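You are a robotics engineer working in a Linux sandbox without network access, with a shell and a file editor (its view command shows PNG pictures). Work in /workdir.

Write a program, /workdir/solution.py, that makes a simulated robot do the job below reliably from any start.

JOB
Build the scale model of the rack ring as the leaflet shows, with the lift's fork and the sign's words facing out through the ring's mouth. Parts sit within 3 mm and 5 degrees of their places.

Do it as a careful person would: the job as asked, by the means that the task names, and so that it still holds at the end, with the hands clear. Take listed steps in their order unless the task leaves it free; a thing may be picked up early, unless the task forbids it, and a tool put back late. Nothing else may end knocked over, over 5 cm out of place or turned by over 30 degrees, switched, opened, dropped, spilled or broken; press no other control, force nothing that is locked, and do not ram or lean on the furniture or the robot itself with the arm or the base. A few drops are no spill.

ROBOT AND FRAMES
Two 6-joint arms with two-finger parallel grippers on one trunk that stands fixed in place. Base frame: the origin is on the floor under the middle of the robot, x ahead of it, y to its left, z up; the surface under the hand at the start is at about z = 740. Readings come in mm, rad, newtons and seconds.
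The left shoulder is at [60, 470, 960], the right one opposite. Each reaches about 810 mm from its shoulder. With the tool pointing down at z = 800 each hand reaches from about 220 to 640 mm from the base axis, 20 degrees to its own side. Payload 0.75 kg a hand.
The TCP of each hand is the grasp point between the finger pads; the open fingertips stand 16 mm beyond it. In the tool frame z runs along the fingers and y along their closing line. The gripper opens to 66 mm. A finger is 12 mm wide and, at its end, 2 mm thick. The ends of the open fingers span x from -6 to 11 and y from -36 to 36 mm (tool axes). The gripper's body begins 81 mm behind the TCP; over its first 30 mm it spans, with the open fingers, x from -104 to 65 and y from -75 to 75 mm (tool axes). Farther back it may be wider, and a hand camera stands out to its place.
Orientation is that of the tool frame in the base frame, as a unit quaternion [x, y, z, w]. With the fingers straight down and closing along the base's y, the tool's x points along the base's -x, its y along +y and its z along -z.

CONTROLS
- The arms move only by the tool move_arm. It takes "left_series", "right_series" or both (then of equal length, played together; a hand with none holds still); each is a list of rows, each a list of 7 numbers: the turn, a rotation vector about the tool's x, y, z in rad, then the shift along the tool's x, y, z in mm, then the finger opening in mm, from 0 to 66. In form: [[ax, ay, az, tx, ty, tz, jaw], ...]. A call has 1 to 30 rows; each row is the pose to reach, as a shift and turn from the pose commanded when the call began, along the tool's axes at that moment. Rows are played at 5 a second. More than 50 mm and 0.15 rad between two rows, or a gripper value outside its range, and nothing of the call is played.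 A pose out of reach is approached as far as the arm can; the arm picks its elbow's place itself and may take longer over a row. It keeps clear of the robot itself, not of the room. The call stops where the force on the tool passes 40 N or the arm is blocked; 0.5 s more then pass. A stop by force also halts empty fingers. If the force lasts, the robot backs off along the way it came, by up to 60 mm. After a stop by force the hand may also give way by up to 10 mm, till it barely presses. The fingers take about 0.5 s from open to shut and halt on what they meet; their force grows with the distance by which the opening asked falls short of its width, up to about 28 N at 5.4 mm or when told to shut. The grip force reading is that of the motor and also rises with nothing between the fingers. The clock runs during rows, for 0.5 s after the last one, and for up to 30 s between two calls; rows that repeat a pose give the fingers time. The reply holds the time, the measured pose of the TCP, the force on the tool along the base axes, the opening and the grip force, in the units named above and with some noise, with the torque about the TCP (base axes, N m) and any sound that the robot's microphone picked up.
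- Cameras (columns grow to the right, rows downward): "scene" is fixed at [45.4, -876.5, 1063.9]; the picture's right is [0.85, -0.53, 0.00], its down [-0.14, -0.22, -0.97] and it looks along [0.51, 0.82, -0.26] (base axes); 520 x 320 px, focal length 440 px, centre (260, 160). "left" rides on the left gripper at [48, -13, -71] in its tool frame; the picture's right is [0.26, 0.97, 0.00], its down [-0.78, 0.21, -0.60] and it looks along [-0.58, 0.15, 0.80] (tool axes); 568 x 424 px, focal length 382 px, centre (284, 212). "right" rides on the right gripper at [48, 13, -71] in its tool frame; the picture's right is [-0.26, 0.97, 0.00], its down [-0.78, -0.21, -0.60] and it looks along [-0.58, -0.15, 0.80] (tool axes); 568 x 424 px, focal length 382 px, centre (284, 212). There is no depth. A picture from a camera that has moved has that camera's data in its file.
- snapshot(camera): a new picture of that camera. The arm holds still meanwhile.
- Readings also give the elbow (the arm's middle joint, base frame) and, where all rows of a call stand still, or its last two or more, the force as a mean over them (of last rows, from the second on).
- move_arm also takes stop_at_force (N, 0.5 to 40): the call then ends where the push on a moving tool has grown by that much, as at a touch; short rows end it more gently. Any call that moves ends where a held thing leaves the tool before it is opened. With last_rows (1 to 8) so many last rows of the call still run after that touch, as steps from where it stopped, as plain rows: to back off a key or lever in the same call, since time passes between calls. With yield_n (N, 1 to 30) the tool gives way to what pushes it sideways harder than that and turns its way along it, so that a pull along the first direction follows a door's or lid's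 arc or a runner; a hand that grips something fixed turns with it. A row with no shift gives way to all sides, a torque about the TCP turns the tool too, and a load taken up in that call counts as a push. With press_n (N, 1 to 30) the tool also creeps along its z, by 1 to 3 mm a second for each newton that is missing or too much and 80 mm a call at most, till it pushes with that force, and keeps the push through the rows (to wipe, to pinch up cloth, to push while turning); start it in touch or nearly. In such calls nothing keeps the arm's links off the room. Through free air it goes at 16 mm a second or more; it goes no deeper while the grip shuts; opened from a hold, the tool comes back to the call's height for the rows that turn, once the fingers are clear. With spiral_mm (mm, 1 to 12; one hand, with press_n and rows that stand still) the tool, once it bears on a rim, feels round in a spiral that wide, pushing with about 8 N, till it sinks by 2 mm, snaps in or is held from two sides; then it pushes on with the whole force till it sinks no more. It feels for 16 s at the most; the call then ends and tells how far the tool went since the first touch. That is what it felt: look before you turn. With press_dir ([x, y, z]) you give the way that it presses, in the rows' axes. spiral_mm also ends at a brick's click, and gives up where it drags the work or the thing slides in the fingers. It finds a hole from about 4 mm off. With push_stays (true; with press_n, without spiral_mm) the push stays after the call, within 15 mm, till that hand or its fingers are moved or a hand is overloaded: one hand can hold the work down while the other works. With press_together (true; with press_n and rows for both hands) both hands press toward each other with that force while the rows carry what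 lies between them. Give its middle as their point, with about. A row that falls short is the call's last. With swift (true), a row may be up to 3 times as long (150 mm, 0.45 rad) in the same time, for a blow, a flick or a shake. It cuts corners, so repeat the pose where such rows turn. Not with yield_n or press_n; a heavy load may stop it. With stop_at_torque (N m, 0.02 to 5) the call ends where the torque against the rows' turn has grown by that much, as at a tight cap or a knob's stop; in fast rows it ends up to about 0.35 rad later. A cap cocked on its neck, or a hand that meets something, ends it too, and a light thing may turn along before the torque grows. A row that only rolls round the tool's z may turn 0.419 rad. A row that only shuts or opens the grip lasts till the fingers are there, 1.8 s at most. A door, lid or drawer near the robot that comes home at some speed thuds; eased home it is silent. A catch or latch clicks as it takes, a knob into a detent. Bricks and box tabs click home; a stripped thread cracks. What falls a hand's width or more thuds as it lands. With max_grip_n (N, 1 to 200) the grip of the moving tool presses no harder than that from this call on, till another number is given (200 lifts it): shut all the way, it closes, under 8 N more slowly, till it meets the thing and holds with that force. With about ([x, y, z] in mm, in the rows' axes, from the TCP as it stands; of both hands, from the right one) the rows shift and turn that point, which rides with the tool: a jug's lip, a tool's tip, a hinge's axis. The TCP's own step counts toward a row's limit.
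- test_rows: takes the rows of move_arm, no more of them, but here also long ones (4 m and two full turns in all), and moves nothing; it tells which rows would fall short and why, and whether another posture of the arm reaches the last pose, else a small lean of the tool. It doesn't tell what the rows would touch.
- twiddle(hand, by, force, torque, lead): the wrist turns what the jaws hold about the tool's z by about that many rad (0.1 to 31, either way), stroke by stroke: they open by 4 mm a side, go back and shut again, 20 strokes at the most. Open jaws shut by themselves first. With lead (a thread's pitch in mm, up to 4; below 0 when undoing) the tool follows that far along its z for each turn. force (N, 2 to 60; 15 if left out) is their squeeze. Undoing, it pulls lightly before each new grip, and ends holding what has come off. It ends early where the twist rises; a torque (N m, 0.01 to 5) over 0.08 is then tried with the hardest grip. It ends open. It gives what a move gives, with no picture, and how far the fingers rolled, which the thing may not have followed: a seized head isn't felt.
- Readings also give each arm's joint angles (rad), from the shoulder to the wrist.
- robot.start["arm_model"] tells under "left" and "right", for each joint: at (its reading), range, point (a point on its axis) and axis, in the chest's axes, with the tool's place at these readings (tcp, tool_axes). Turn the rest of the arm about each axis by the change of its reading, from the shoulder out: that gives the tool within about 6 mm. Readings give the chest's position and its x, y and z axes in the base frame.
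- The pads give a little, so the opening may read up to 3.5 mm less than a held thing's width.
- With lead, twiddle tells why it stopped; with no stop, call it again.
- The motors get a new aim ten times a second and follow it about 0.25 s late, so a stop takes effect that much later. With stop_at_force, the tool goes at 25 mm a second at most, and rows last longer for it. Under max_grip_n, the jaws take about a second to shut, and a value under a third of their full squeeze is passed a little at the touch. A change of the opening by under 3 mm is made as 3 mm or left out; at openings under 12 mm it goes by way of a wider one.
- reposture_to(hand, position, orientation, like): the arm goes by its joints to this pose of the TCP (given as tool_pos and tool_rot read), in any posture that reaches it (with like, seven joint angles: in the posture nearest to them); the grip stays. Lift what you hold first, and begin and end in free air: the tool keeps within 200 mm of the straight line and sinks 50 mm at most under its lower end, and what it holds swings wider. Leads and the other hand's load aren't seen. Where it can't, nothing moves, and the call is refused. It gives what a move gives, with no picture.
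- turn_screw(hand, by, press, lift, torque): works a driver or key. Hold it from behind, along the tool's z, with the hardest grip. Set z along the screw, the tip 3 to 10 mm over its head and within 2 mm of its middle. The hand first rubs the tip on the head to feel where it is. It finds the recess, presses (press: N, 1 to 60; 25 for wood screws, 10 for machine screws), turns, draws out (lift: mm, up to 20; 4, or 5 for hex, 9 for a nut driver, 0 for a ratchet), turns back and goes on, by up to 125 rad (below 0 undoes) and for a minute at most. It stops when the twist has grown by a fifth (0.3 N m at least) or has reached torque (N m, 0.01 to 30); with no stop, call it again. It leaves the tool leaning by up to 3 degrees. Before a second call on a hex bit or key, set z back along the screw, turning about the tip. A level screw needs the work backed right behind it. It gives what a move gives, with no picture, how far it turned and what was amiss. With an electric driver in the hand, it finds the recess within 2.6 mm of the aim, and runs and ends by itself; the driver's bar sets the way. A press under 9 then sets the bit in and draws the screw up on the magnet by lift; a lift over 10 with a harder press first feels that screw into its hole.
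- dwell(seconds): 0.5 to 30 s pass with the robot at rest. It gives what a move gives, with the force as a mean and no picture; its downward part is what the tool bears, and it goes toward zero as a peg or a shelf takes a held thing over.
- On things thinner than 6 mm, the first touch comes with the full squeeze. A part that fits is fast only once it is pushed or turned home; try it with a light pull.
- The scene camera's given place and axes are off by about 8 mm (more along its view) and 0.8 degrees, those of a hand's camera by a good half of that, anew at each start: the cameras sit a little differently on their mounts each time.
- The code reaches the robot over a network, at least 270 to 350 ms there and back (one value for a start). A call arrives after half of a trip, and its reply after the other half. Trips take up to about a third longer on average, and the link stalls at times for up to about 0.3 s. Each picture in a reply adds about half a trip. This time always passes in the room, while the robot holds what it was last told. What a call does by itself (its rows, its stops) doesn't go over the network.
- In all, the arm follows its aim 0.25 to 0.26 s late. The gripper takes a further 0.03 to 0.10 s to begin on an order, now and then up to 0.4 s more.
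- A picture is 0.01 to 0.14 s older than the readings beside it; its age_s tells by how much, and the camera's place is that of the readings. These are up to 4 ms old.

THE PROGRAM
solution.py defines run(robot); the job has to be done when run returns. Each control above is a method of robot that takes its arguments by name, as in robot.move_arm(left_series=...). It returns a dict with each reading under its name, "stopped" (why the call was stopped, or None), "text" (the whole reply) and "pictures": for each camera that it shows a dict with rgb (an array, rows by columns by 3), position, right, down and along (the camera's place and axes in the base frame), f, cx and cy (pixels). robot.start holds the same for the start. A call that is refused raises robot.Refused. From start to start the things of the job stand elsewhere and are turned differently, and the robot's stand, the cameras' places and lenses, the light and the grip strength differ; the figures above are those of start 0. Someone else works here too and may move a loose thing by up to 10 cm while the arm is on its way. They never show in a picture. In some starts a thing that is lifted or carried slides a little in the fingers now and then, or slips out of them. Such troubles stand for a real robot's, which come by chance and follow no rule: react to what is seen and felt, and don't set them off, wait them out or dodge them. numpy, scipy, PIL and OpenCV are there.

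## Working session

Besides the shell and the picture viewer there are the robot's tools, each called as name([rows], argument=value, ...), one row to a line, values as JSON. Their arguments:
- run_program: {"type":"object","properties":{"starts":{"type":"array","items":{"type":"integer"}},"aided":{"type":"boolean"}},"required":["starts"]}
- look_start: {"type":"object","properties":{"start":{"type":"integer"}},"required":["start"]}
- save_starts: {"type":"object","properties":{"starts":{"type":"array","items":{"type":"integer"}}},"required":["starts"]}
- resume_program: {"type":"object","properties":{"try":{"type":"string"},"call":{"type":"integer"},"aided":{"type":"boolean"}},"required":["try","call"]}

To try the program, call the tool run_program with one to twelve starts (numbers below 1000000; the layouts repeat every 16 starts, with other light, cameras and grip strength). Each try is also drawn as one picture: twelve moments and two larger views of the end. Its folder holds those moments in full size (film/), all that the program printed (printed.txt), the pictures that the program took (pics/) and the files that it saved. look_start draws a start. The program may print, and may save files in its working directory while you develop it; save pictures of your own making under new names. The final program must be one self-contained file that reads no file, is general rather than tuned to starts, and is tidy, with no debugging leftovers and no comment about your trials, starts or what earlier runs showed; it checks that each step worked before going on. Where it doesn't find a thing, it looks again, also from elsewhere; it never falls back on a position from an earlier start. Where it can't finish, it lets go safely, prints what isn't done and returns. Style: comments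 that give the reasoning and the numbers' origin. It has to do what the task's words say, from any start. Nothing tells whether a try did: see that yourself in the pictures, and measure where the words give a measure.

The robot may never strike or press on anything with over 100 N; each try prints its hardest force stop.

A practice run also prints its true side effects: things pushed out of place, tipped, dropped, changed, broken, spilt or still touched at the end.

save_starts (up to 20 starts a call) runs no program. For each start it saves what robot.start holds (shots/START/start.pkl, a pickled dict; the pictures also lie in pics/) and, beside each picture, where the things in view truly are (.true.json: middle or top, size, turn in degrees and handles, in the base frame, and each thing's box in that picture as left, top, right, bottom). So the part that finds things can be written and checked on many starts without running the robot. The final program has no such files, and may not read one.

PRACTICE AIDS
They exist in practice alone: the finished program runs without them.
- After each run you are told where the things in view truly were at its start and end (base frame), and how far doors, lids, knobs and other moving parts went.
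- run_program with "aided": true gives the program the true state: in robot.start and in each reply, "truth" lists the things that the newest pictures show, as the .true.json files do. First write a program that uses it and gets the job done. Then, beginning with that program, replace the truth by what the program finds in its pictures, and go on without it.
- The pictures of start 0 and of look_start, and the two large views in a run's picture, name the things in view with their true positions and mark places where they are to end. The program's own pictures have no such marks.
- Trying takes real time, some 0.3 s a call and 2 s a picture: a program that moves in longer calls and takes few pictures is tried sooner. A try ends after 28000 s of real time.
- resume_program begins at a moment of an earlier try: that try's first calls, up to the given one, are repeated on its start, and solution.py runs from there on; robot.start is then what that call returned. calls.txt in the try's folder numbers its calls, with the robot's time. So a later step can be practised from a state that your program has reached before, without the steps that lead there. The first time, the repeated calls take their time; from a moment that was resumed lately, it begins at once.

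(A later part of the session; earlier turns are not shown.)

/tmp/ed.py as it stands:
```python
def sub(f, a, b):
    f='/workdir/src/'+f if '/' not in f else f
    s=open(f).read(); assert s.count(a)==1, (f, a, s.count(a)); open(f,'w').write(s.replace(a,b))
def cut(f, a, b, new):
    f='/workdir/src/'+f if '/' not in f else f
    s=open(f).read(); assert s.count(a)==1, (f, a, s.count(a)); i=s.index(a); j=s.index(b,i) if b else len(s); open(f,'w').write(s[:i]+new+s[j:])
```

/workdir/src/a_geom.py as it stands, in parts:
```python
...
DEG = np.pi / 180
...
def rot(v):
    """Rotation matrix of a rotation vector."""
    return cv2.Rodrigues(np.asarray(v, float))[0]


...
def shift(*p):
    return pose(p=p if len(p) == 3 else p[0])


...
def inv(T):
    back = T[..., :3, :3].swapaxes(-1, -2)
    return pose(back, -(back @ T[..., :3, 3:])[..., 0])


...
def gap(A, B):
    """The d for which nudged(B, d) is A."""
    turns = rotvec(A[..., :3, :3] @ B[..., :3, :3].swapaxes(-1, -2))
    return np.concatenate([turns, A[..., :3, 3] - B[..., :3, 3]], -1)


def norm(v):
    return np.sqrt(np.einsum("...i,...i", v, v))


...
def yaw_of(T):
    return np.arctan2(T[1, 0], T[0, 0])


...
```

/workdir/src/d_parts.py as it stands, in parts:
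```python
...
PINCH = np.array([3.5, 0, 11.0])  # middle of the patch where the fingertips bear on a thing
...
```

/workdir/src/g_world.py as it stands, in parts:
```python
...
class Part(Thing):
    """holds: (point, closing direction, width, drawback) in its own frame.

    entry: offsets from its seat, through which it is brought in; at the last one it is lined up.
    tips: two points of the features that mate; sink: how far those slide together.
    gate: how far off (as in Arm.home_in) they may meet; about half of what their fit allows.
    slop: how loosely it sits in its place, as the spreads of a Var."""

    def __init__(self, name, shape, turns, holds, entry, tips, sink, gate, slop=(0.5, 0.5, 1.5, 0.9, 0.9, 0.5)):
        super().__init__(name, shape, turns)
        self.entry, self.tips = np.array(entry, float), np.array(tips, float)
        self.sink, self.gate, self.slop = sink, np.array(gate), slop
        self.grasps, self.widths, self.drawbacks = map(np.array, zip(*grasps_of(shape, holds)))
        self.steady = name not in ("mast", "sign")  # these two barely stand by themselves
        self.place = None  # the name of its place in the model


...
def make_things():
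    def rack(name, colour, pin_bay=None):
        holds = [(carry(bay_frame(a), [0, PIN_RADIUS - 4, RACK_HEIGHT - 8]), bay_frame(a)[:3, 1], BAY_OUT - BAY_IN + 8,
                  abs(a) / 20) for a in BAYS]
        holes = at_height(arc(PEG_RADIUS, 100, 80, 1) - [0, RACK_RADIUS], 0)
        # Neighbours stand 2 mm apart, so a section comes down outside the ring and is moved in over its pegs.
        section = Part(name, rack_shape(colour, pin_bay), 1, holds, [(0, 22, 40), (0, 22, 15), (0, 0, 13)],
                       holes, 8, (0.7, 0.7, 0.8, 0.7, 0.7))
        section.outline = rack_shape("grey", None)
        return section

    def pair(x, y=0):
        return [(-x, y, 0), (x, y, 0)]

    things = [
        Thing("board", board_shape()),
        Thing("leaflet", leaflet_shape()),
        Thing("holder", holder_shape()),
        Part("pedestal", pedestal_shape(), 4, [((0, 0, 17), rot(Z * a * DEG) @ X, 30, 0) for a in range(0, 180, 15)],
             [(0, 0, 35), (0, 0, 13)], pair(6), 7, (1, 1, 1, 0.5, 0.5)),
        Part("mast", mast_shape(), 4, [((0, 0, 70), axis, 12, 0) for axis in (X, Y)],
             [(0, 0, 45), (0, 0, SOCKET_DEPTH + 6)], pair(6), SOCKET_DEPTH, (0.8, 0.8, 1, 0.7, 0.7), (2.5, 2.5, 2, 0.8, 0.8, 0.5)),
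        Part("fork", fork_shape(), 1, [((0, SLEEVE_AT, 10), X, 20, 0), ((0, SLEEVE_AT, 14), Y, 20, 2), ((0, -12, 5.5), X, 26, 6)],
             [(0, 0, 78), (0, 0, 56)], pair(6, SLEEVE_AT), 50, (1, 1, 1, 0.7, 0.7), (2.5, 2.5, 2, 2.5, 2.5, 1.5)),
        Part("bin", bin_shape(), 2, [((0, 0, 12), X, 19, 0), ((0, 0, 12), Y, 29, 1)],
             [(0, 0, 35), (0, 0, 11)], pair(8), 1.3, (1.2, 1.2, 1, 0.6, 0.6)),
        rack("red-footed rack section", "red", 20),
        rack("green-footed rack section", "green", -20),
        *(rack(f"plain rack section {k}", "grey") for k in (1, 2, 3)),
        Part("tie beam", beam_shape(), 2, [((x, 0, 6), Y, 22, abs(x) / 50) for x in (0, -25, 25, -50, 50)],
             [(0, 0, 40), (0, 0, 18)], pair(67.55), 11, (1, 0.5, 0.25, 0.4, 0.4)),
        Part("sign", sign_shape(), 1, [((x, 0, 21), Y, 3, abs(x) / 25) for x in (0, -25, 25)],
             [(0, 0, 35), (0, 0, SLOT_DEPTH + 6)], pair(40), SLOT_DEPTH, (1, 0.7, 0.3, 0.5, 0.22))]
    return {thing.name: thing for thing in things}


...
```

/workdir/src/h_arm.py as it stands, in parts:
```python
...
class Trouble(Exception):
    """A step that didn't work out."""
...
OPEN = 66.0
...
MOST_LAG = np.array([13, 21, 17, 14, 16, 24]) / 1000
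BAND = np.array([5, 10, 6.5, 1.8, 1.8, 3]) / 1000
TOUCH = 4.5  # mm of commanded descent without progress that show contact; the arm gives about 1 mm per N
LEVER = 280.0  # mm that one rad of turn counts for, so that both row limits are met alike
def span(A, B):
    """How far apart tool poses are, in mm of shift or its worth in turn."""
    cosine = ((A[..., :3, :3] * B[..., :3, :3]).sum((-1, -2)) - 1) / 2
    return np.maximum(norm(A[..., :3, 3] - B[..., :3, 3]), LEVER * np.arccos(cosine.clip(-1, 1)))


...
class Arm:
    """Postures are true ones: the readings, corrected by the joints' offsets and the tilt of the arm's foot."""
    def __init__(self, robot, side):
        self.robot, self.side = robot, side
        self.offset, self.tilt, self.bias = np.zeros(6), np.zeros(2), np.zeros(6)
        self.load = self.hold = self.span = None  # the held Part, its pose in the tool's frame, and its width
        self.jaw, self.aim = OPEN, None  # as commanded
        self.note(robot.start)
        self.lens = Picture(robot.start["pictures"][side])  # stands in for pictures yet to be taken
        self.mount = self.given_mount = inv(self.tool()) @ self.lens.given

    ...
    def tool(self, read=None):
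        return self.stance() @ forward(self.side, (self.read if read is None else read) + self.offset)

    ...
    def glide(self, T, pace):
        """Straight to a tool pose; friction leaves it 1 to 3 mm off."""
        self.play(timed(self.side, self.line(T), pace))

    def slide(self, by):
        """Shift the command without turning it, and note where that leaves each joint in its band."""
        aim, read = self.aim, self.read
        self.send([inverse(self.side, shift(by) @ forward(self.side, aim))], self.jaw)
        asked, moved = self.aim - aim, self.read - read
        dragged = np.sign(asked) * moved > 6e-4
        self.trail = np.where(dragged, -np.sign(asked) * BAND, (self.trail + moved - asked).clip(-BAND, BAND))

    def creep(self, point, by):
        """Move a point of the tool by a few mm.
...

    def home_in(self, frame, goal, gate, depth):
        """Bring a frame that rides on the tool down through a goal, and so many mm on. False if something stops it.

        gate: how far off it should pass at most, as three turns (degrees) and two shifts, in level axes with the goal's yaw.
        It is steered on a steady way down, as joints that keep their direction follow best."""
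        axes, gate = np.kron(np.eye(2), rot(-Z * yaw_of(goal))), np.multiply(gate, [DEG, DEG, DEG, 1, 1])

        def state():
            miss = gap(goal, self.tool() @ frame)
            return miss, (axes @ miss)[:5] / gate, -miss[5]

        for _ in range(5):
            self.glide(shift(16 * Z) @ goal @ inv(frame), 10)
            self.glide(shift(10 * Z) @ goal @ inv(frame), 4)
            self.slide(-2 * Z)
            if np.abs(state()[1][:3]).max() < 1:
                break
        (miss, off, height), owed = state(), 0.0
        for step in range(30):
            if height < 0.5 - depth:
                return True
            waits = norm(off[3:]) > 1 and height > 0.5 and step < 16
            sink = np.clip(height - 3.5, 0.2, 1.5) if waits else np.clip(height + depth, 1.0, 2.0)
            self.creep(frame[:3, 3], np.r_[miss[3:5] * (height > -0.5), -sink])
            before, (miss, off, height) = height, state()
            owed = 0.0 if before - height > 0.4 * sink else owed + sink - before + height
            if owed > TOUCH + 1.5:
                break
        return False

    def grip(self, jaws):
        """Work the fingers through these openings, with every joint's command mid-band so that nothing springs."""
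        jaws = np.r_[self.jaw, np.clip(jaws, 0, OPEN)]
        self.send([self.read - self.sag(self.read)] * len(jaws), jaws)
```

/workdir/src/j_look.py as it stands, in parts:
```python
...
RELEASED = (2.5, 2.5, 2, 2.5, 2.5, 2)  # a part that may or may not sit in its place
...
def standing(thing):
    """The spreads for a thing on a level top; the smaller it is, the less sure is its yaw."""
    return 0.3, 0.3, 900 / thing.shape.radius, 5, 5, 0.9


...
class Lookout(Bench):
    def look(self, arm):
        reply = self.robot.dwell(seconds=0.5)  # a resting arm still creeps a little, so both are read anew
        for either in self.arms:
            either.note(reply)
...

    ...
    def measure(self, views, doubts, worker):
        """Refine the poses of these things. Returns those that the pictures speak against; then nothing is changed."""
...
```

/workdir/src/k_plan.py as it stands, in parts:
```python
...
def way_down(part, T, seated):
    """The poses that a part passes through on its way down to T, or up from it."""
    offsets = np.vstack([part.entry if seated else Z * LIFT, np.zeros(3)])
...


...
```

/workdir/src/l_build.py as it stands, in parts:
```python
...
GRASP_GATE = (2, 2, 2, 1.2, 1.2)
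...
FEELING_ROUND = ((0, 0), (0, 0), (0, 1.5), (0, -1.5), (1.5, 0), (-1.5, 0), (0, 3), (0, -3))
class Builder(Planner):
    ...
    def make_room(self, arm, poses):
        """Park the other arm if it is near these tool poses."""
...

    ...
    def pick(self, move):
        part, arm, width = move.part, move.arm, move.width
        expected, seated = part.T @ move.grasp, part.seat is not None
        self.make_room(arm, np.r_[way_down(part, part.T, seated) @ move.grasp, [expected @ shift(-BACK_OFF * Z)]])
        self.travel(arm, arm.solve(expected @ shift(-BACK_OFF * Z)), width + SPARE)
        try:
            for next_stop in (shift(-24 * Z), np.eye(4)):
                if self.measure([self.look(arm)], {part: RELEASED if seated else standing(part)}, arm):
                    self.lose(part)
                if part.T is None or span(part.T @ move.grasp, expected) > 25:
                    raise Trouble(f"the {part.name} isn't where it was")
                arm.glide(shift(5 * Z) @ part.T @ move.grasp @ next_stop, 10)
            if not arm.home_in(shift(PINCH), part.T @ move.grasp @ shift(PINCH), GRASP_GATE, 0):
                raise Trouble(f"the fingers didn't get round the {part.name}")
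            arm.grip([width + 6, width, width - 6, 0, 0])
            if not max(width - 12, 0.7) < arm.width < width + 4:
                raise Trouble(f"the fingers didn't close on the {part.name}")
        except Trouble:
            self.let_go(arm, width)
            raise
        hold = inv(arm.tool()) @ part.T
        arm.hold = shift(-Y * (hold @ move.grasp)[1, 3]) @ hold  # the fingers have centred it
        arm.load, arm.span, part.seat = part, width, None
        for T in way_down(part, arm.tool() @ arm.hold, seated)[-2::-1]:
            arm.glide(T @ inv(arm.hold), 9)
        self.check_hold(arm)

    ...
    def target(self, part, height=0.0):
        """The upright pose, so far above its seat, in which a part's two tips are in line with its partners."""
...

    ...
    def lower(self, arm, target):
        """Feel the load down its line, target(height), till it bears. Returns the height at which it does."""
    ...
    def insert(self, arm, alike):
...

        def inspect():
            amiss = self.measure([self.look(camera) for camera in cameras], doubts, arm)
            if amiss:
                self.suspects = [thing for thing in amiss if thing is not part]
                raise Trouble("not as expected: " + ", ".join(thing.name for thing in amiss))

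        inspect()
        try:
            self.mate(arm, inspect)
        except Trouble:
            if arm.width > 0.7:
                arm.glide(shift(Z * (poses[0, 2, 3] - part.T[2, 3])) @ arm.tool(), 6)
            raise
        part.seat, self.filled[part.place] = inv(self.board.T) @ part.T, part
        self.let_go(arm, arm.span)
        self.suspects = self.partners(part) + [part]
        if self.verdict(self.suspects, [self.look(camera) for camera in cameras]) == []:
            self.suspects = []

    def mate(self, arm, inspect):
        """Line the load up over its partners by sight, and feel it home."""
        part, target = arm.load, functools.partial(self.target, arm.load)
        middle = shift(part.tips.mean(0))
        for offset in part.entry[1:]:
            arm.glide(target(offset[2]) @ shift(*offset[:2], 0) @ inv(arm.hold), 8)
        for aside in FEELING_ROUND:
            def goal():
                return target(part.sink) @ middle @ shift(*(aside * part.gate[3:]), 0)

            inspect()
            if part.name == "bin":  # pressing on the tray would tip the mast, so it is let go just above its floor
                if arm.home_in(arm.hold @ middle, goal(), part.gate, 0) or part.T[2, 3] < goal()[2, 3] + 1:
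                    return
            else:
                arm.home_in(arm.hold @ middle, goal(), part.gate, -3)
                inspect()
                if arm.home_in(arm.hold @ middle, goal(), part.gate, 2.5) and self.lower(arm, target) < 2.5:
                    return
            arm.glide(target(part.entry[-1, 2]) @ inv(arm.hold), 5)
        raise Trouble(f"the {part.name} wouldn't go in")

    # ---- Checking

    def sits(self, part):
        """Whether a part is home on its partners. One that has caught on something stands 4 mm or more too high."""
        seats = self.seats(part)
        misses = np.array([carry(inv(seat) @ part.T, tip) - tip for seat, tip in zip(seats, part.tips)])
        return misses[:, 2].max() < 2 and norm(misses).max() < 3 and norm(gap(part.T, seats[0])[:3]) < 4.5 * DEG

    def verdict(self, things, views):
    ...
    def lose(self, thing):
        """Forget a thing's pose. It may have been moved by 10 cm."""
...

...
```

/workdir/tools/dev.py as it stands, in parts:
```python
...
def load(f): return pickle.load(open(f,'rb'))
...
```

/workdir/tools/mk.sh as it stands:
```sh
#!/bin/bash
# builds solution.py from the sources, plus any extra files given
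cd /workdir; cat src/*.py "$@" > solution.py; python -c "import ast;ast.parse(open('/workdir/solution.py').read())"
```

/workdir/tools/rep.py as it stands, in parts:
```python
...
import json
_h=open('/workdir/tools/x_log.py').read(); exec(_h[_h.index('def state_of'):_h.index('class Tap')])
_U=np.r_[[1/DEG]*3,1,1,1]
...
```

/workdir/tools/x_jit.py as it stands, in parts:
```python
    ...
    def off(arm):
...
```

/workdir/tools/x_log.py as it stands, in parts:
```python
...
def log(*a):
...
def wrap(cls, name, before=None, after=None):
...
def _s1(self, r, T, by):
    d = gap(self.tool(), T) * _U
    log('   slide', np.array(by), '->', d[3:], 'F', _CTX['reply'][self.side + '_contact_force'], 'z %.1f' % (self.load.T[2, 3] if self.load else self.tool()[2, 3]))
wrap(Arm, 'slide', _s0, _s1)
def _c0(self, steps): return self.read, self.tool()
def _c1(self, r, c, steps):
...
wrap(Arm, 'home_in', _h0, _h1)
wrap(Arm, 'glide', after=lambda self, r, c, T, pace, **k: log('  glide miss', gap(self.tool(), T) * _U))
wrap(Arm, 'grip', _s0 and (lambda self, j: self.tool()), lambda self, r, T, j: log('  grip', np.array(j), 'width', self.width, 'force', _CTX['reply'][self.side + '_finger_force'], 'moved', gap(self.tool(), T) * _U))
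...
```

```bash
cd /workdir && cat src/j_look.py
```

```text
# ======================================================================================
# Looking: what the pictures tell about the arms and the things
# ======================================================================================

# Spreads for Vars: three turns (degrees) and three shifts (mm).
UNCALIBRATED = (4, 4, 4, 15, 15, 15)  # a camera, by the task's figures
CALIBRATED = (0.2, 0.2, 0.2, 0.9, 0.9, 0.9)  # a tool, by the scatter that the calibration leaves
MOUNTED = (0.6, 0.6, 0.6, 6, 6, 8)  # a camera on its hand, by the task's figures
REMOTE = (0.35, 0.35, 0.35, 1.6, 1.6, 1.6)  # one tool against the other
SURVEYED = (0.3, 0.3, 0.7, 2.5, 2.5, 0.9)  # the board, against a calibrated tool
RELEASED = (2.5, 2.5, 2, 2.5, 2.5, 2)  # a part that may or may not sit in its place
GRIPPED = (1.5, 6, 2, 3, 0.7, 3)  # tool axes: the fingers leave it free to slide and to swing about y
SLIPPED = (2, 18, 2, 6, 0.7, 6)
TABLE_AREA = (200, 850, -660, 660)  # all that the arms can reach


def standing(thing):
    """The spreads for a thing on a level top; the smaller it is, the less sure is its yaw."""
    return 0.3, 0.3, 900 / thing.shape.radius, 5, 5, 0.9


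class View:
    """A hand camera's picture, with how both arms stood when it was taken."""

    def __init__(self, arms, arm, picture):
        self.arm, self.picture = arm, picture
        self.reads, self.widths = {a: a.read for a in arms}, {a: a.width for a in arms}

    def tool(self, arm):
        return arm.tool(self.reads[arm])

    def camera(self):
        return self.tool(self.arm) @ self.arm.mount

    def hand(self, arm, chain):
        """The shapes of a hand that can show in the picture, its tool being placed by this chain."""
        fingers = [(shape, chain + [Var(shift(Y * sign * self.widths[arm] / 2))]) for sign, shape in FINGERS.items()]
        return fingers if arm is self.arm else fingers + [(PALMS[arm.side], chain)]

    def past_fingers(self):
        """The pixels that the camera's own fingers leave free."""
        free = np.ones(self.picture.size[::-1], np.uint8)
        for shape, chain in self.hand(self.arm, [Var(inv(self.arm.mount))]):
            for solid in shape.solids[:2]:
                corners = self.picture.project(carry(product(chain), solid.corners))
                cv2.fillConvexPoly(free, cv2.convexHull(corners.astype(np.int32)), 0)
        return cv2.erode(free, np.ones((7, 7))) > 0

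    def shows(self, P, cameras, steepness, distance=1000):
        """Which points such a picture shows from each camera pose, seen at least so steeply from above."""
        rays, uv = P - cameras[..., None, :3, 3], self.picture.project(carry(inv(cameras), P))
        u, v = np.moveaxis(uv.clip(0, self.picture.size - 1).astype(int), -1, 0)
        near = norm(rays) < np.minimum(distance, -rays[..., 2] / np.sin(steepness))
        return self.picture.inside(uv) & self.past_fingers()[v, u] & near


class Scene:
    """The bench as chains of Vars; doubts gives the spreads of the things that a fit may move.

    The worker's present pose is taken as exact, so that things are found where that arm will meet them."""

    def __init__(self, bench, doubts, worker=None):
        self.worker, self.tools, self.chains = worker, {}, {}
        self.holders = {arm.load: arm for arm in bench.arms if arm.load}
        for thing in bench.known():
            doubt = doubts.get(thing)
            if thing in self.holders:
                hold = self.holders[thing].hold
                pivot = pose(hold[:3, :3], PINCH)
                self.chains[thing] = [Var(pivot, doubt), Var(inv(pivot) @ hold)]
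            elif thing.seat is not None:
                self.chains[thing] = self.chains[bench.board] + [Var(thing.seat, doubt)]
                self.chains[thing][1].prior = seat_of(thing.place)
            else:
                self.chains[thing] = [Var(thing.T, doubt)]
                self.chains[thing][0].prior = flat(*thing.T[:2, 3], thing.floor, yaw_of(thing.T))

    def tool(self, view, arm):
        key = arm, view.reads[arm].tobytes()
        if key not in self.tools:
            exact = arm is self.worker and np.abs(view.reads[arm] - arm.read).max() < 0.002
            self.tools[key] = Var(view.tool(arm), None if exact else CALIBRATED if self.worker in (arm, None) else REMOTE)
        return self.tools[key]

    def chain(self, thing, view):
        return ([self.tool(view, self.holders[thing])] if thing in self.holders else []) + self.chains[thing]

    def sights(self, views, things):
        """A Sight of each of the things in each view that shows any of it."""
        sights = []
        for view in views:
            camera = [self.tool(view, view.arm), Var(view.arm.mount)]
            hands = [(*part, 0.8) for arm in view.reads for part in view.hand(arm, [self.tool(view, arm)])]
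            for thing in things:
                others = [(other.shape, self.chain(other, view), -0.3) for other in self.chains if other is not thing]
                sight = Sight(view.picture, camera, thing.shape, self.chain(thing, view), hands + others)
                sight.choose()
                sight.view, sight.thing = view, thing
                sights += [sight] * bool(sight.weight.sum() > 2)
        return sights

    def own_var(self, thing):
        return self.chains[thing][0 if thing in self.holders else -1]

    def keep(self):
        """Take the fitted poses as the true ones."""
        for thing, chain in self.chains.items():
            if thing in self.holders:
                self.holders[thing].hold = product(chain)
                thing.T = self.holders[thing].tool() @ product(chain)
            else:
                thing.T = product(chain)
                if thing.seat is not None:
                    thing.seat = chain[-1].T


class Lookout(Bench):
    def look(self, arm):
        reply = self.robot.dwell(seconds=0.5)  # a resting arm still creeps a little, so both are read anew
        for either in self.arms:
            either.note(reply)
        return View(self.arms, arm, Picture(self.robot.snapshot(camera=arm.side)["pictures"][arm.side]))

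    def look_from(self, arm, Q, cost=0):
        """A view from the cheapest of these postures, the way there counted in; in a list, which may be empty."""
        for q in Q[np.argsort(cost + np.abs(Q - arm.posture()).max(1))[:4]]:
            try:
                self.travel(arm, q, OPEN)
            except NoWay:
                continue
            return [self.look(arm)]
        return []

    def peek(self, arm, target, distance, steepness=(50, 90)):
        return self.look_from(arm, self.viewpoints(arm, np.asarray(target, float), distance, steepness))

    def measure(self, views, doubts, worker):
        """Refine the poses of these things. Returns those that the pictures speak against; then nothing is changed."""
        fits = []
        for reaches in ((5, 3, 2), (18, 11, 6, 3, 2)):
            scene = Scene(self, doubts, worker)
            sights = scene.sights(views, doubts)
            for thing in doubts:
                own = [s for s in sights if s.thing is thing and s.view.arm is worker]
                if own:
                    jog(scene.own_var(thing), own)
            for view in (view for view in views if view.arm is not worker):
                for camera in aim_search([s for s in sights if s.view is view], 0.02, 0.006, most=1):
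                    scene.tool(view, view.arm).T = camera @ inv(view.arm.mount)
            if sights:
                fit(sights, reaches)
            seen = {thing: support([s for s in sights if s.thing is thing]) for thing in doubts}
            shares = {thing: share for thing, (due, share) in seen.items() if due > 12 or len(doubts) == 1}
            fits.append((sum(shares.values()), [thing for thing in shares if shares[thing] < 0.5], scene))
            if min(shares.values(), default=1) > 0.64:  # a true fit finds 65 to 90 % of the edges
                break
        _, amiss, scene = max(fits, key=lambda result: result[0])
        if not amiss:
            scene.keep()
        return amiss

    # ---- Calibration: the readings are off by a constant angle in each joint, and the board shows by how much

    def find_board(self):
        for (x, y), arm in itertools.product(((450, 0), (350, 150), (350, -150), (550, 200), (550, -200)), self.arms):
            for view in self.peek(arm, (x, y, TABLE), (380, 460)):
                chart = Chart([view], TABLE_AREA, 5.0)
                for T, quarter in itertools.product(chart.candidates(self.board.shape, 1, TABLE, 2), (0, 2, 1, 3)):
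                    self.board.T = T @ turn(Z * quarter * np.pi / 2)  # its square outline fits four ways
                    if self.take_bearing(view):
                        return
                self.board.T = None
        raise Trouble("the board wasn't found")

    def take_bearing(self, view):
        """Find the camera's pose over the board from the picture alone, and calibrate with it."""
        best = None
        camera = Var(view.camera(), UNCALIBRATED)
        fingers = [(*part, 1.5) for part in view.hand(view.arm, [camera, Var(inv(view.arm.mount))])]
        sight = Sight(view.picture, [camera], self.board.shape, [Var(self.board.T)], fingers)
        for camera.T in aim_search([sight], 0.16, 0.1, blur=4.0):
            covariance = fit([sight], (14, 8, 4, 2))
            due, share = support([sight])
            if due > 100 and share > 0.6 and colour_match([sight], 0) > 0.6 and (best is None or share > best[0]):
                best = share, inv(self.board.T) @ camera.T, covariance
        if best:
            self.bearings.append((view, *best[1:]))
            self.fit_arms()
        return best is not None

    def fit_mount(self, arm, views):
        """The camera's place on the hand, from the fingers' edges."""
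        camera = Var(arm.given_mount, MOUNTED)
        sights = [Sight(view.picture, [camera], shape, chain) for view in views for shape, chain in view.hand(arm, [])]
        moves = shift(grid(within(18, 1.2), within(15, 1.2), within(24, 2)))
        camera.T = inv(moves[scan(sights[:4], moves, 4.0).argmax()]) @ camera.T
        covariance = fit(sights, (10, 6, 3, 2))
        arm.mount, self.mounts[arm] = camera.T, (camera.T, whitener(covariance, 0.1, 0.15))

    def fit_arms(self):
        """Least squares for the board's place and, per arm, its offsets, its tilt and its camera's mount."""
        views, cameras, covariances = zip(*self.bearings)
        weights = np.array([whitener(covariance, 0.03, 0.2) for covariance in covariances])
        reads, cameras = np.array([view.reads[view.arm] for view in views]), np.array(cameras)

        def residuals(x):
            self.board.T, parts = flat(*x[:2], TABLE, x[2]), []
            for arm, values in zip(self.arms, x[3:].reshape(2, -1)):
                mount, weight = self.mounts[arm]
                arm.offset, arm.tilt, arm.mount = values[:6], values[6:8], nudged(mount, values[8:])
                own = np.array([view.arm is arm for view in views])
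                if own.any():
                    misses = gap(self.board.T @ cameras[own], arm.tool(reads[own]) @ arm.mount)
                    parts.append((weights[own] @ misses[..., None]).ravel())
                parts += [values[:8] / DEG / [1, 0.7, 0.7, 3, 2, 3, 0.4, 0.4], weight @ values[8:]]
            return np.concatenate(parts)

        x = np.r_[self.board.T[:2, 3], yaw_of(self.board.T), *(np.r_[a.offset, a.tilt, np.zeros(6)] for a in self.arms)]
        for loss in ("linear", "soft_l1"):
            x = least_squares(residuals, x, x_scale="jac", loss=loss, f_scale=2, max_nfev=30).x
        residuals(x)

    def calibrate(self):
        """Seven bearings per arm, from postures as unlike as possible, bring the tools to within about 1 mm."""
        self.bearings, self.mounts = [], {}
        for arm in self.arms:
            self.fit_mount(arm, [View(self.arms, arm, arm.lens)])
            arm.rest()
        self.park(self.arms[1])
        self.find_board()
        for arm in self.arms:
            self.park(self.other(arm))
            tried = [arm.posture()]
            for _ in range(14):
                Q = self.viewpoints(arm, self.board.T[:3, 3], (240, 360), (35, 90))
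                novelty = norm((Q[:, None] - tried) * [2, 2, 2, 1, 1.5, 0.5]).min(1)
                for view in self.look_from(arm, Q, -4 * novelty):
                    tried.append(arm.posture())
                    self.take_bearing(view)
                views = [view for view, *_ in self.bearings if view.arm is arm]
                if len(views) == 7:
                    break
            if len(views) < 4:
                raise Trouble(f"the {arm.side} arm couldn't be calibrated")
            self.fit_mount(arm, views)
            self.fit_arms()
        return [view for view, *_ in self.bearings]

    # ---- Finding things

    def rate(self, thing, T, views, reaches=(5, 3, 2)):
        """Fit a standing thing from a guess. Returns how well the pictures bear it out (0 to 1), and its pose."""
        thing.T = T
        scene = Scene(self, {thing: standing(thing)})
        sights = sorted(scene.sights(views, [thing]), key=lambda s: -s.weight.sum())[:6]
        thing.T = None
        if not sights:
            return 0.0, T
        fit(sights, reaches)
        due, share = support(sights)
        return share * due / (due + 5) * min(1.0, 0.1 + 1.5 * colour_match(sights)), product(scene.chains[thing])

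    def search(self, things, views, area=TABLE_AREA):
        """Look for these things, standing anywhere in the area; those that aren't found are left without a pose."""
        chart = Chart(views, area, 1.5)
        for thing in things:
            thing.T = None
        for thing in things:
            rated = [(0.0, None)]
            for T in chart.candidates(thing.outline, thing.turns, thing.floor, 14):
                middle = carry(T, thing.shape.centre)
                if all(other.shape.distance(carry(inv(other.T), middle)) > 6 for other in self.known()):
                    rated.append(self.rate(thing, T, views))
                if rated[-1][0] > 0.62:
                    break
            score, T = max(rated, key=lambda result: result[0])
            thing.T = T if score > 0.58 else None

    def find_leaflet(self):
        """It only has to be kept clear of. Its outline is searched for behind the board, facing the robot."""
        leaflet, middle, views = self.things["leaflet"], flat(800, 0, TABLE, -90 * DEG), []
        moves = changes(grid([0], [0], within(30, 2), within(300, 15), within(160, 6), [0]))
        behind = carry(inv(middle @ moves) @ self.board.T, self.board.shape.corners[:4])[..., 1].max(1) < -105
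        moves = moves[behind]
        for arm in self.arms[::-1] * 3:
            views += self.peek(arm, (760, self.board.T[1, 3] + 0.15 * SHOULDER[arm.side][1], 800), (360, 480), (25, 55))
            sights = [Sight(view.picture, [Var(view.camera())], leaflet.shape, [Var(middle)]) for view in views]
            score, leaflet.T = max((self.rate(leaflet, middle @ moves[k], views, (10, 6, 3))
                                    for k in np.argsort(-scan(sights, moves, 4.0, -300))[:12]), key=lambda result: result[0])
            if score > 0.65 and len(views) > 1:
                break

    def find_in_holder(self, views):
        """The mast and the sign stand in their holder; the stripe tells which of the sign's faces has the words."""
        base = self.things["holder"].T @ shift(0, 0, HOLDER_PLATE)
        sign = base @ shift(0, HOLDER_SIGN_AT, 0)
        for name, guesses in (("mast", [base]), ("sign", [sign, sign @ turn(Z * np.pi)])):
            thing = self.things[name]
            if thing.T is None:
                thing.floor = TABLE + HOLDER_PLATE
                score, T = max((self.rate(thing, T, views) for T in guesses), key=lambda result: result[0])
                thing.T = T if score > 0.4 else None

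    def survey(self):
        views = self.calibrate()
        self.find_leaflet()
        held = [self.things["mast"], self.things["sign"]]
        for count in (5, 3, 3, 3):
            self.sweep(views, TABLE_AREA, count)
            self.search([thing for thing in self.things.values() if thing.T is None and thing not in held], views)
            if self.things["holder"].T is not None:
                self.find_in_holder(views)
            if len(self.known()) == len(self.things):
                break
        else:
            raise Trouble("not found: " + ", ".join(name for name, thing in self.things.items() if thing.T is None))
        self.unseen, self.bearings = [], []
        # The table's edges aren't known, but it is there between the things that stand on it.
        self.table_top = ConvexHull(np.vstack([carry(thing.T, thing.dots)[:, :2] for thing in self.known()])).equations

    def sweep(self, views, area, count):
        """Add so many views per free arm, each aimed to cover the most of what has been seen the least."""
        cells = grid(np.arange(*area[:2], 30), np.arange(*area[2:], 30), [TABLE + 20])
        for arm in self.arms[::-1]:
            near = norm(cells[:, :2] - SHOULDER[arm.side][:2]) < 760
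            if arm.load or not near.any():
                continue
            self.park(self.other(arm))
            own = View(self.arms, arm, arm.lens)
            own.widths[arm] = OPEN
            for _ in range(count):
                seen = sum(view.shows(cells, view.camera(), 35 * DEG, 500) * (1 if view.arm is arm else 0.7) for view in views)
                Q = self.viewpoints(arm, self.rng.choice(cells, 4000), (290, 400), (45, 90), most=300)
                gain = own.shows(cells, forward(arm.side, Q) @ arm.mount, 35 * DEG, 500) @ (near * 0.35 ** seen)
                views += self.look_from(arm, Q, -8 * gain / (gain.max(initial=0) + 1e-9))


def whitener(covariance, degrees, mm):
    """The matrix that turns a pose's error into standard deviations, with a floor under the covariance."""
    return np.linalg.cholesky(np.linalg.inv(covariance + np.diag(np.repeat([degrees * DEG, mm], 3) ** 2))).T
```

```bash
cd /workdir && cat src/d_parts.py src/a_geom.py
```

```text
# ======================================================================================
# The kit. Outer sizes are nominal, details are measured from close-up pictures (to about 0.1 mm).
# Each part's origin is the middle of its underside. The ring's mouth is the board's -y.
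# ======================================================================================

DECK = 12.0  # the board's top above the table
FIELDS = {"green": -30, "right": 30, "back": 90, "left": 150, "red": 210}  # degrees round the stud
PEG_RADIUS, PIN_RADIUS = 119.45, 105.2  # of the circles that pegs and top pins stand on
PEGS = np.vstack([arc(PEG_RADIUS, a - 10, a + 10, 1) for a in FIELDS.values()])
RACK_RADIUS, RACK_HEIGHT = 100.7, 108.0  # ring's centre to a section's origin; top of its caps
BAYS, BAY_IN, BAY_OUT = (-20, 0, 20), 93.0, 117.4
SOCKET_DEPTH, COLLAR_TOP, SLEEVE_AT, TRAY_AT, TRAY_FLOOR, SLOT_DEPTH = 15.0, 38.0, 22.1, -14.0, 3.0, 6.0
HOLDER_PLATE, HOLDER_SIGN_AT = 4.0, 62.0


def board_shape():
    s = Shape(4.0)
    s.prism(square(280), 2, DECK, (0.2, 0.3, 1))
    for name, a in FIELDS.items():
        outer, inner = (at_height(arc(r, a - 29.06, a + 29.06, 8), DECK) for r in (132.45, 80.07))
        s.curve(outer)
        s.curve(inner)
        s.line(outer[0], inner[0])
        s.line(outer[-1], inner[-1])
        if name in ("red", "green"):
            s.patch(name, at_height(arc(100, a - 22, a + 22, 5), DECK))
    s.spacing = 1.5
    for at in PEGS:
        s.prism(at + circle(2.42, 12), DECK, DECK + 6, (0.5, 0.5, 0), rounded=True)
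    s.prism(square(11.8), DECK, DECK + 5.3, (1, 0.5, 0.5))
    s.prism(square(11.8), DECK + 5.3, DECK + 7.05, (0, 0, 1), top=square(10.3))
    return s.done()


def bay_frame(angle):
    """A frame at the ring's centre, seen from a rack section, whose y runs through this bay."""
    return shift(0, -RACK_RADIUS, 0) @ turn(Z * angle * DEG)


@functools.cache
def rack_shape(colour, pin_bay=None):
    s = Shape(2.0)
    outer, inner = (arc(r, 90 - 29.35, 90 + 29.35, 6) - [0, RACK_RADIUS] for r in (128.4, 84.0))
    for k in (0, 2, 4):
        s.prism(np.r_[outer[k:k + 3], inner[k:k + 3:2]], 0, 2.8, (0, 0, 0))
    for z, weight in ((2.8, 1), (0, 0.3)):
        s.curve(at_height(outer, z), weight)
        s.curve(at_height(inner, z), weight)
        for k in (0, -1):
            s.line(np.r_[outer[k], z], np.r_[inner[k], z], weight)
    for at in arc(PEG_RADIUS, 80, 100, 1) - [0, RACK_RADIUS]:
        s.loop(at_height(at + circle(2.8, 12), 2.8), 0.5)
    for a in BAYS:
        s.prism(rect(-15.25, 15.25, BAY_IN, BAY_OUT), 2.8, RACK_HEIGHT, (0, 0.4, 1), place=bay_frame(a))
        s.prism(rect(-10, 10, BAY_IN - 8, BAY_IN), 8, 103, (0, 0, 0), place=bay_frame(a))  # bins jut out here
        s.patch("pale", carry(bay_frame(a), grid((-9, 9), (99, 111), [RACK_HEIGHT])))
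    if pin_bay:
        s.spacing, at = 1.2, bay_frame(pin_bay) @ shift(0, PIN_RADIUS, 0)
        s.prism(circle(1.88, 12), RACK_HEIGHT, RACK_HEIGHT + 10, (1, 1, 0), place=at, rounded=True)
    rim = np.r_[arc(123.5, 64, 74, 2), arc(123.5, 86, 94, 2), arc(123.5, 106, 116, 2), arc(88, 65, 115, 6)]
    s.patch(colour, at_height(rim - [0, RACK_RADIUS], 2.8))
    return s.done()


def pedestal_shape():
    s = Shape(1.2)
    s.prism(circle(21), 0, 2.8, (0.3, 0, 1))
    s.prism(circle(14.9), 2.8, 26.1, (0.3, 1, 1), rounded=True)
    s.loop(at_height(square(12.25), 26.1))
    s.patch("pale", at_height(circle(11.5, 8), 26.1))
    return s.done()


def mast_shape():
    s = Shape(1.2)
    s.prism(square(8.2), 0, 3, (0.5, 0.5, 0.5), top=square(12.2))
    s.prism(square(12.2), 3, 34.5, (0, 1, 0))
    s.prism(square(18.05), 34.5, 37.8, (1, 0.5, 1))
    s.prism(square(12.2), 37.8, 85, (0.5, 1, 1))
    s.prism(square(12.2), 85, 88, (0, 0.3, 0.7), top=square(8.2))
    return s.done()


def fork_shape():
    s = Shape(1.2)
    s.prism(square(19.8) + [0, SLEEVE_AT], 0, 18, (0.6, 1, 1))
    s.loop(at_height(square(12.5) + [0, SLEEVE_AT], 18))
    s.prism(rect(-13, 13, 4, 12.1), 0, 2.8, (0.5, 0, 1))
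    s.prism(rect(-13, 13, -32, 4), 0, 7.55, (0.6, 0.6, 1))
    s.loop(at_height(rect(-10.75, 10.75, -29.75, 1.75), 7.55))
    s.patch("orange", grid((-5, 5), (-22, -14, -6), [7.6]))
    return s.done()


def bin_shape():
    s = Shape(1.2)
    s.prism(rect(-8.5, 8.5, -13.6, 13.6), 0, 16.4, top=rect(-9.95, 9.95, -15, 15), rounded=True)
    s.loop(at_height(rect(-8.4, 8.4, -13.45, 13.45), 16.4), 0.5)
    s.patch("blue", grid((-5, 5), (-9, 0, 9), [16.5]))
    return s.done()


def beam_shape():
    s = Shape(2.0)
    s.prism(rect(-75.5, 75.5, -11.05, 11.05), 0, 8.9, (0.6, 0.6, 1))
    s.loop(at_height(rect(-40.85, 40.85, -1.87, 1.87), 8.9))
    s.spacing = 1.0
    for x in (-67.55, 67.55):
        s.loop(at_height(circle(2.78, 12) + [x, 0], 8.9))
    s.patch("pale", grid((-55, -25, 25, 55), (-6.5, 6.5), [8.9]))
    return s.done()


def sign_shape():
    """The words are on the -y face, under an orange stripe."""
    s = Shape(1.5)
    s.prism(rect(-40, 40, -1.6, 1.6), 0, 31.8)
    s.line([-40, -1.61, 27.7], [40, -1.61, 27.7])
    s.patch("orange", grid(np.linspace(-35, 35, 8), [-1.61], [29.8]), -Y)
    return s.done()


def holder_shape():
    """The screwed-down plate that holds the mast (at its origin) and the sign."""
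    s = Shape(3.0)
    s.prism(rect(-49.9, 49.9, -16.8, 73), 0, HOLDER_PLATE, (0.3, 0, 1))
    s.prism(square(21.7), HOLDER_PLATE, 17.6)
    s.prism(rect(-34.7, 34.7, -6.75, 6.75) + [0, HOLDER_SIGN_AT], HOLDER_PLATE, 11.2, (0.5, 0.5, 0.5))
    s.patch("dark", grid((-30, 30), (-8, 12, 42), [HOLDER_PLATE]))
    return s.done()


def leaflet_shape():
    """A card that leans back at 60 degrees. A fit may take its printed frame for its edge, hence the plumper body."""
    s = Shape(8.0, 12)
    side = np.array([[-96.5, 0], [96.5, 0], [56.5, 265]])
    s.body(*(np.c_[[x] * 3, side + [[-10, 0], [0, 0], [-5, 8]]] for x in (-218, 218)), (0, 0, 0))
    s.loop(np.array([[-210, *side[0]], [210, *side[0]], [210, *side[2]], [-210, *side[2]]]))
    return s.done()


# ======================================================================================
# The hand, in the tool's frame: outer sizes from the task, the rest measured from pictures
# ======================================================================================

PINCH = np.array([3.5, 0, 11.0])  # middle of the patch where the fingertips bear on a thing


def finger_shape(sign):
    """The finger on the side of that sign, as it stands with the jaws shut."""
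    def ring(z, x0, x1, y0, y1):
        return at_height(rect(x0, x1, y0, y1) * [1, sign], z)

    s = Shape(1.5)
    tip, middle = ring(14.85, -1.17, 8.84, -0.05, 1.58), ring(-30, -17.0, 17.3, 4.96, 22.98)
    middle[0, 1] = 4.35 * sign
    s.body(tip, middle, (0, 0, 0))
    for a, b, weight in ((tip[0], tip[1], 1), (tip[0], middle[0], 1), (tip[1], middle[1], 0.5), (tip[2], middle[2], 1)):
        s.line(a, b, weight)
    s.body(middle, ring(-60, -27.5, 21, 7.8, 28), (0, 0, 0))
    s.body(ring(-60, -27.5, 21, 7.8, 28), ring(-81, -20, 20, 7.5, 28), (0, 0, 0))
    knuckle = circle(10, 12) + [16.7, -48]
    s.body(*(np.c_[knuckle[:, 0], [y * sign] * 12, knuckle[:, 1]] for y in (7.2, 28)), (0, 0, 0))
    return s.done()


def palm_shape(side):
    s = Shape(50.0)
    s.prism(rect(-24, 24, -75, 75), -101, -76)
    s.prism(rect(-28, 28, -25, 25), -215, -101)
    s.prism(rect(-105, -40, -23, 23), -135, -102)
    s.prism(square(20) + [54, 15 * SENSE[side]], -90, -70)
    return s.done()


def hand_balls(side, jaw):
    """The hand as balls (x, y, z, radius), for keeping clear of things."""
    finger = [(x, y, z, r) for z, y, r, xs in (
        (13.6, 1, 1.6, (0.3, 3.8, 7.3)), (10, 2.2, 2.3, (-0.6, 3.5, 7.6)), (5, 3.6, 3.3, (-1.5, 3, 7.5)),
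        (-1, 5.4, 4.5, (-2.5, 2.5, 7.5)), (-8, 7.5, 6, (-4, 2, 8)), (-17, 10, 8, (-6, 1, 8)),
        (-28, 13.5, 10.5, (-8, 0, 8)), (-43, 17, 12, (-11, 2, 16)), (-57, 18, 13, (-16, 0, 14)),
        (-73, 18, 14, (-10, 10))) for x in xs]
    finger = np.array(finger) + [0, jaw / 2, 0, 0]
    rail = grid((-9, 9), np.linspace(-63, 63, 7), [-90], [18])
    rest = [(54, 15 * SENSE[side], -80, 15), (34, 9 * SENSE[side], -86, 10), (-42, 0, -118, 18)]
    return np.vstack([finger, finger * [1, -1, 1, 1], rail, rest, grid((-66, -88), (-9, 9), [-118], [22]),
                      grid([0], [0], (-130, -165, -200), [38])])


FINGERS = {sign: finger_shape(sign) for sign in (1, -1)}
PALMS = {side: palm_shape(side) for side in SHOULDER}


import collections
import functools
import itertools

import cv2
import numpy as np
from scipy import fft
from scipy.linalg import block_diag
from scipy.optimize import least_squares
from scipy.sparse.csgraph import shortest_path
from scipy.spatial import ConvexHull, cKDTree
from scipy.spatial.transform import Rotation

# ======================================================================================
# Poses: 4 x 4 matrices, millimetres and radians
# ======================================================================================

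DEG = np.pi / 180
X, Y, Z = np.eye(3)
TABLE = 740.0  # height of the table top, from the task


def pose(R=np.eye(3), p=(0, 0, 0)):
    T = np.zeros(np.broadcast_shapes(np.shape(R)[:-2], np.shape(p)[:-1]) + (4, 4))
    T[..., :3, :3], T[..., :3, 3], T[..., 3, 3] = R, p, 1
    return T


def rot(v):
    """Rotation matrix of a rotation vector."""
    return cv2.Rodrigues(np.asarray(v, float))[0]


def rotvec(R):
    return Rotation.from_matrix(R).as_rotvec()


def shift(*p):
    return pose(p=p if len(p) == 3 else p[0])


def turn(v):
    return pose(rot(v))


def flat(x, y, z, yaw):
    return pose(rot(Z * yaw), (x, y, z))


def changes(rows):
    """Poses from rows of three turns (degrees) and three shifts."""
    return pose(Rotation.from_rotvec(rows[:, :3] * DEG).as_matrix(), rows[:, 3:])


def inv(T):
    back = T[..., :3, :3].swapaxes(-1, -2)
    return pose(back, -(back @ T[..., :3, 3:])[..., 0])


def carry(T, P):
    """Points P, given in the frame T (or in each of several frames), in T's parent frame."""
    return np.asarray(P, float) @ T[..., :3, :3].swapaxes(-1, -2) + (T[..., None, :3, 3] if T.ndim > 2 else T[:3, 3])


def nudged(T, d):
    """T turned about its own origin by d[:3] and shifted by d[3:], both in its parent's axes."""
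    return pose(rot(d[:3]) @ T[:3, :3], T[:3, 3] + d[3:])


def gap(A, B):
    """The d for which nudged(B, d) is A."""
    turns = rotvec(A[..., :3, :3] @ B[..., :3, :3].swapaxes(-1, -2))
    return np.concatenate([turns, A[..., :3, 3] - B[..., :3, 3]], -1)


def norm(v):
    return np.sqrt(np.einsum("...i,...i", v, v))


def unit(v):
    v = np.asarray(v, float)
    return v / np.maximum(norm(v), 1e-9)[..., None]


def yaw_of(T):
    return np.arctan2(T[1, 0], T[0, 0])


def grid(*axes):
    return np.array(list(itertools.product(*axes)), float)


def within(most, step):
    """Evenly spaced values from -most to most, with 0 among them."""
    return np.linspace(-most, most, 1 + 2 * int(np.ceil(most / step)))
```

```bash
cd /workdir && cat /tmp/ed.py && cat > /tmp/e1.py <<'EOF'
exec(open('/tmp/ed.py').read())
cut('h_arm', '    def home_in(', '    def grip(', '''    def standing(self, frame, goal, gate):
        """How a frame that rides on the tool stands to a goal: the gap, the gap in gates, and the height over it.

        gate: how far off it should pass at most, as three turns (degrees) and two shifts, in level axes with the goal's yaw."""
        miss = gap(goal, self.tool() @ frame)
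        return miss, (miss.reshape(2, 3) @ rot(Z * yaw_of(goal))).ravel()[:5] / gate / [DEG, DEG, DEG, 1, 1], -miss[5]

    def poise(self, frame, goal, gate):
        """Stop 8 mm over the goal, coming from above, as joints that keep their direction follow best.

        Friction leaves the turns a little different each time, so it is repeated till they are within the gate."""
        for _ in range(5):
            self.glide(shift(16 * Z) @ goal @ inv(frame), 10)
            self.glide(shift(10 * Z) @ goal @ inv(frame), 4)
            self.slide(-2 * Z)
            if np.abs(self.standing(frame, goal, gate)[1][:3]).max() < 1:
                break

    def home_in(self, frame, goal, gate, depth):
        """Steer a poised frame down through its goal, and so many mm on. False if something stops it."""
        (miss, off, height), owed = self.standing(frame, goal, gate), 0.0
        for step in range(30):
            if height < 0.5 - depth:
                return True
            waits = norm(off[3:]) > 1 and height > 0.5 and step < 16
            sink = np.clip(height - 3.5, 0.2, 1.5) if waits else np.clip(height + depth, 1.0, 2.0)
            self.creep(frame[:3, 3], np.r_[miss[3:5] * (height > -0.5), -sink])
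            before, (miss, off, height) = height, self.standing(frame, goal, gate)
            owed = 0.0 if before - height > 0.4 * sink else owed + sink - before + height
            if owed > TOUCH + 1.5:
                break
        return False

''')
sub('h_arm', '''BAND = np.array([5, 10, 6.5, 1.8, 1.8, 3]) / 1000
''', '''BAND = np.array([5, 10, 6.5, 1.8, 1.8, 3]) / 1000  # the lag at which a joint follows a slow command
''')
sub('h_arm', '''        self.jaw, self.aim = OPEN, None  # as commanded
''', '''        self.jaw, self.aim = OPEN, None  # as commanded
        self.trail = np.zeros(6)  # where each joint stands in its band of friction
''')
sub('l_build', '''            for next_stop in (shift(-24 * Z), np.eye(4)):
                if self.measure([self.look(arm)], {part: RELEASED if seated else standing(part)}, arm):
                    self.lose(part)
                if part.T is None or span(part.T @ move.grasp, expected) > 25:
                    raise Trouble(f"the {part.name} isn't where it was")
                arm.glide(shift(5 * Z) @ part.T @ move.grasp @ next_stop, 10)
            if not arm.home_in(shift(PINCH), part.T @ move.grasp @ shift(PINCH), GRASP_GATE, 0):
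''', '''            arm.glide(shift(5 * Z) @ sighted() @ shift(-24 * Z), 10)
            aim = shift(PINCH), sighted() @ shift(PINCH), GRASP_GATE
            arm.poise(*aim)
            if not arm.home_in(*aim, 0):
''')
sub('l_build', '''        self.make_room(arm, np.r_[way_down(part, part.T, seated)''', '''
        def sighted():
            if self.measure([self.look(arm)], {part: RELEASED if seated else standing(part)}, arm):
                self.lose(part)
            if part.T is None or span(part.T @ move.grasp, expected) > 25:
                raise Trouble(f"the {part.name} isn't where it was")
            return part.T @ move.grasp

        self.make_room(arm, np.r_[way_down(part, part.T, seated)''')
cut('l_build', '        for aside in FEELING_ROUND:', '    # ---- Checking', '''        inspect()
        for aside in FEELING_ROUND:
            def aim():
                return arm.hold @ middle, target(part.sink) @ middle @ shift(*(aside * part.gate[3:]), 0), part.gate

            for _ in range(2):
                arm.poise(*aim())
                inspect()
                if np.abs(arm.standing(*aim())[1][:3]).max() < 1.3:
                    break
            if part.name == "bin":  # pressing on the tray would tip the mast, so it is let go just above its floor
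                if arm.home_in(*aim(), 0) or arm.standing(*aim())[2] < 1:
                    return
            elif arm.home_in(*aim(), 2.5) and self.lower(arm, target) < 2.5:
                return
        raise Trouble(f"the {part.name} wouldn't go in")

''')
sub('g_world', '(0.7, 0.7, 0.8, 0.7, 0.7))', '(0.8, 0.8, 1, 0.7, 0.7))')
sub('g_world', 'pair(6), 7, (1, 1, 1, 0.5, 0.5))', 'pair(6), 7, (1, 1, 1.2, 0.5, 0.5))')
sub('g_world', '11, (1, 0.5, 0.25, 0.4, 0.4))', '11, (1, 0.7, 0.35, 0.4, 0.4))')
sub('g_world', 'SLOT_DEPTH, (1, 0.7, 0.3, 0.5, 0.22))', 'SLOT_DEPTH, (1, 1, 0.35, 0.5, 0.3))')
sub('g_world', 'as in Arm.home_in', 'as in Arm.standing')
EOF
python /tmp/e1.py && python - <<'EOF'
import re
p='/workdir/tools/x_log.py'; s=open(p).read()
a=s.index('def _c0('); b=s.index("wrap(Arm, 'glide'")
s=s[:a]+'''def _c0(self, *a): _CTX['in'] = True
def _c1(self, r, c, *a): _CTX['in'] = False; _CTX['creeps'] = _CTX.get('creeps', 0) + 1
wrap(Arm, 'creep', _c0, _c1)
def offs(self, frame, goal):
    m = gap(self.tool() @ frame, goal) * _U; R = rot(-Z * yaw_of(goal)); return np.r_[R @ m[:3], R @ m[3:]]
def _h0(self, frame, goal, *a): _CTX['creeps'] = 0; _CTX['aim'] = frame, goal
def _h1(self, r, c, frame, goal, gate, depth):
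    _CTX['aim'] = None; log('  home_in depth', depth, r, 'creeps', _CTX['creeps'], 'off', offs(self, frame, goal))
wrap(Arm, 'home_in', _h0, _h1)
wrap(Arm, 'poise', after=lambda self, r, c, frame, goal, gate: log('  poised', offs(self, frame, goal)))
'''+s[b:]
s=s.replace('''    log('   slide', np.array(by), '->', d[3:], 'F', _CTX['reply'][self.side + '_contact_force'], 'z %.1f' % (self.load.T[2, 3] if self.load else self.tool()[2, 3]))''','''    log('    creep' if _CTX.get('in') else '   slide', np.array(by), '->', d[3:], 'F', _CTX['reply'][self.side + '_contact_force'], offs(self, *_CTX['aim']) if _CTX.get('aim') else 'z %.1f' % (self.load.T[2, 3] if self.load else self.tool()[2, 3]))''')
open(p,'w').write(s)
EOF
tools/mk.sh tools/x_log.py; ls runs | tail -5; sed -n 1,60p src/l_build.py | head -70
```

```text
def sub(f, a, b):
    f='/workdir/src/'+f if '/' not in f else f
    s=open(f).read(); assert s.count(a)==1, (f, a, s.count(a)); open(f,'w').write(s.replace(a,b))
def cut(f, a, b, new):
    f='/workdir/src/'+f if '/' not in f else f
    s=open(f).read(); assert s.count(a)==1, (f, a, s.count(a)); i=s.index(a); j=s.index(b,i) if b else len(s); open(f,'w').write(s[:i]+new+s[j:])
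022_start4
023_start4
024_start4
025_start13
025_start4
# ======================================================================================
# Taking parts and putting them in their places
# ======================================================================================

GRASP_GATE = (2, 2, 2, 1.2, 1.2)
# Where a part comes down on the rim time after time, its aim is shifted by so many gates' widths.
FEELING_ROUND = ((0, 0), (0, 0), (0, 1.5), (0, -1.5), (1.5, 0), (-1.5, 0), (0, 3), (0, -3))


class Builder(Planner):
    def __init__(self, robot):
        super().__init__(robot)
        self.filled = {"board": self.board}  # place: the part that has been put there
        self.suspects = []  # built-in things that a look has put in doubt

    def make_room(self, arm, poses):
        """Park the other arm if it is near these tool poses."""
        other = self.other(arm)
        if clearance(arm.side, arm.solve(poses), OPEN, [], other=self.balls(other), table=False).min() < MARGIN:
            self.park(other)

    # ---- Taking

    def pick(self, move):
        part, arm, width = move.part, move.arm, move.width
        expected, seated = part.T @ move.grasp, part.seat is not None
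        self.make_room(arm, np.r_[way_down(part, part.T, seated) @ move.grasp, [expected @ shift(-BACK_OFF * Z)]])
        self.travel(arm, arm.solve(expected @ shift(-BACK_OFF * Z)), width + SPARE)
        try:
            for next_stop in (shift(-24 * Z), np.eye(4)):
                if self.measure([self.look(arm)], {part: RELEASED if seated else standing(part)}, arm):
                    self.lose(part)
                if part.T is None or span(part.T @ move.grasp, expected) > 25:
                    raise Trouble(f"the {part.name} isn't where it was")
                arm.glide(shift(5 * Z) @ part.T @ move.grasp @ next_stop, 10)
            if not arm.home_in(shift(PINCH), part.T @ move.grasp @ shift(PINCH), GRASP_GATE, 0):
                raise Trouble(f"the fingers didn't get round the {part.name}")
            arm.grip([width + 6, width, width - 6, 0, 0])
            if not max(width - 12, 0.7) < arm.width < width + 4:
                raise Trouble(f"the fingers didn't close on the {part.name}")
        except Trouble:
            self.let_go(arm, width)
            raise
        hold = inv(arm.tool()) @ part.T
        arm.hold = shift(-Y * (hold @ move.grasp)[1, 3]) @ hold  # the fingers have centred it
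        arm.load, arm.span, part.seat = part, width, None
        for T in way_down(part, arm.tool() @ arm.hold, seated)[-2::-1]:
            arm.glide(T @ inv(arm.hold), 9)
        self.check_hold(arm)

    def check_hold(self, arm):
        """See how the load lies in the fingers now."""
        part = arm.load
        for doubt in (GRIPPED, SLIPPED):
            view = self.look(arm)
            if arm.width < 0.7:
                break
            if not self.measure([view], {part: doubt}, arm):
                return
        raise Trouble(f"the {part.name} doesn't lie in the hand as it did")Traceback (most recent call last):
  File "/tmp/e1.py", line 2, in <module>
    cut('h_arm', '    def home_in(', '    def grip(', '''    def standing(self, frame, goal, gate):
    ~~~^^^^^^^^^^^^^^^^^^^^^^^^^^^^^^^^^^^^^^^^^^^^^^^^^^^^^^^^^^^^^^^^^^^^^^^^^^^^^^^^^^^^^^^^^^^^
            """How a frame that rides on the tool stands to a goal: the gap, the gap in gates, and the height over it.
            ^^^^^^^^^^^^^^^^^^^^^^^^^^^^^^^^^^^^^^^^^^^^^^^^^^^^^^^^^^^^^^^^^^^^^^^^^^^^^^^^^^^^^^^^^^^^^^^^^^^^^^^^^^
    ...<30 lines>...
    
    
    ''')
    ^^^^
  File "<string>", line 7, in cut
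FileNotFoundError: [Errno 2] No such file or directory: '/workdir/src/h_arm'
```

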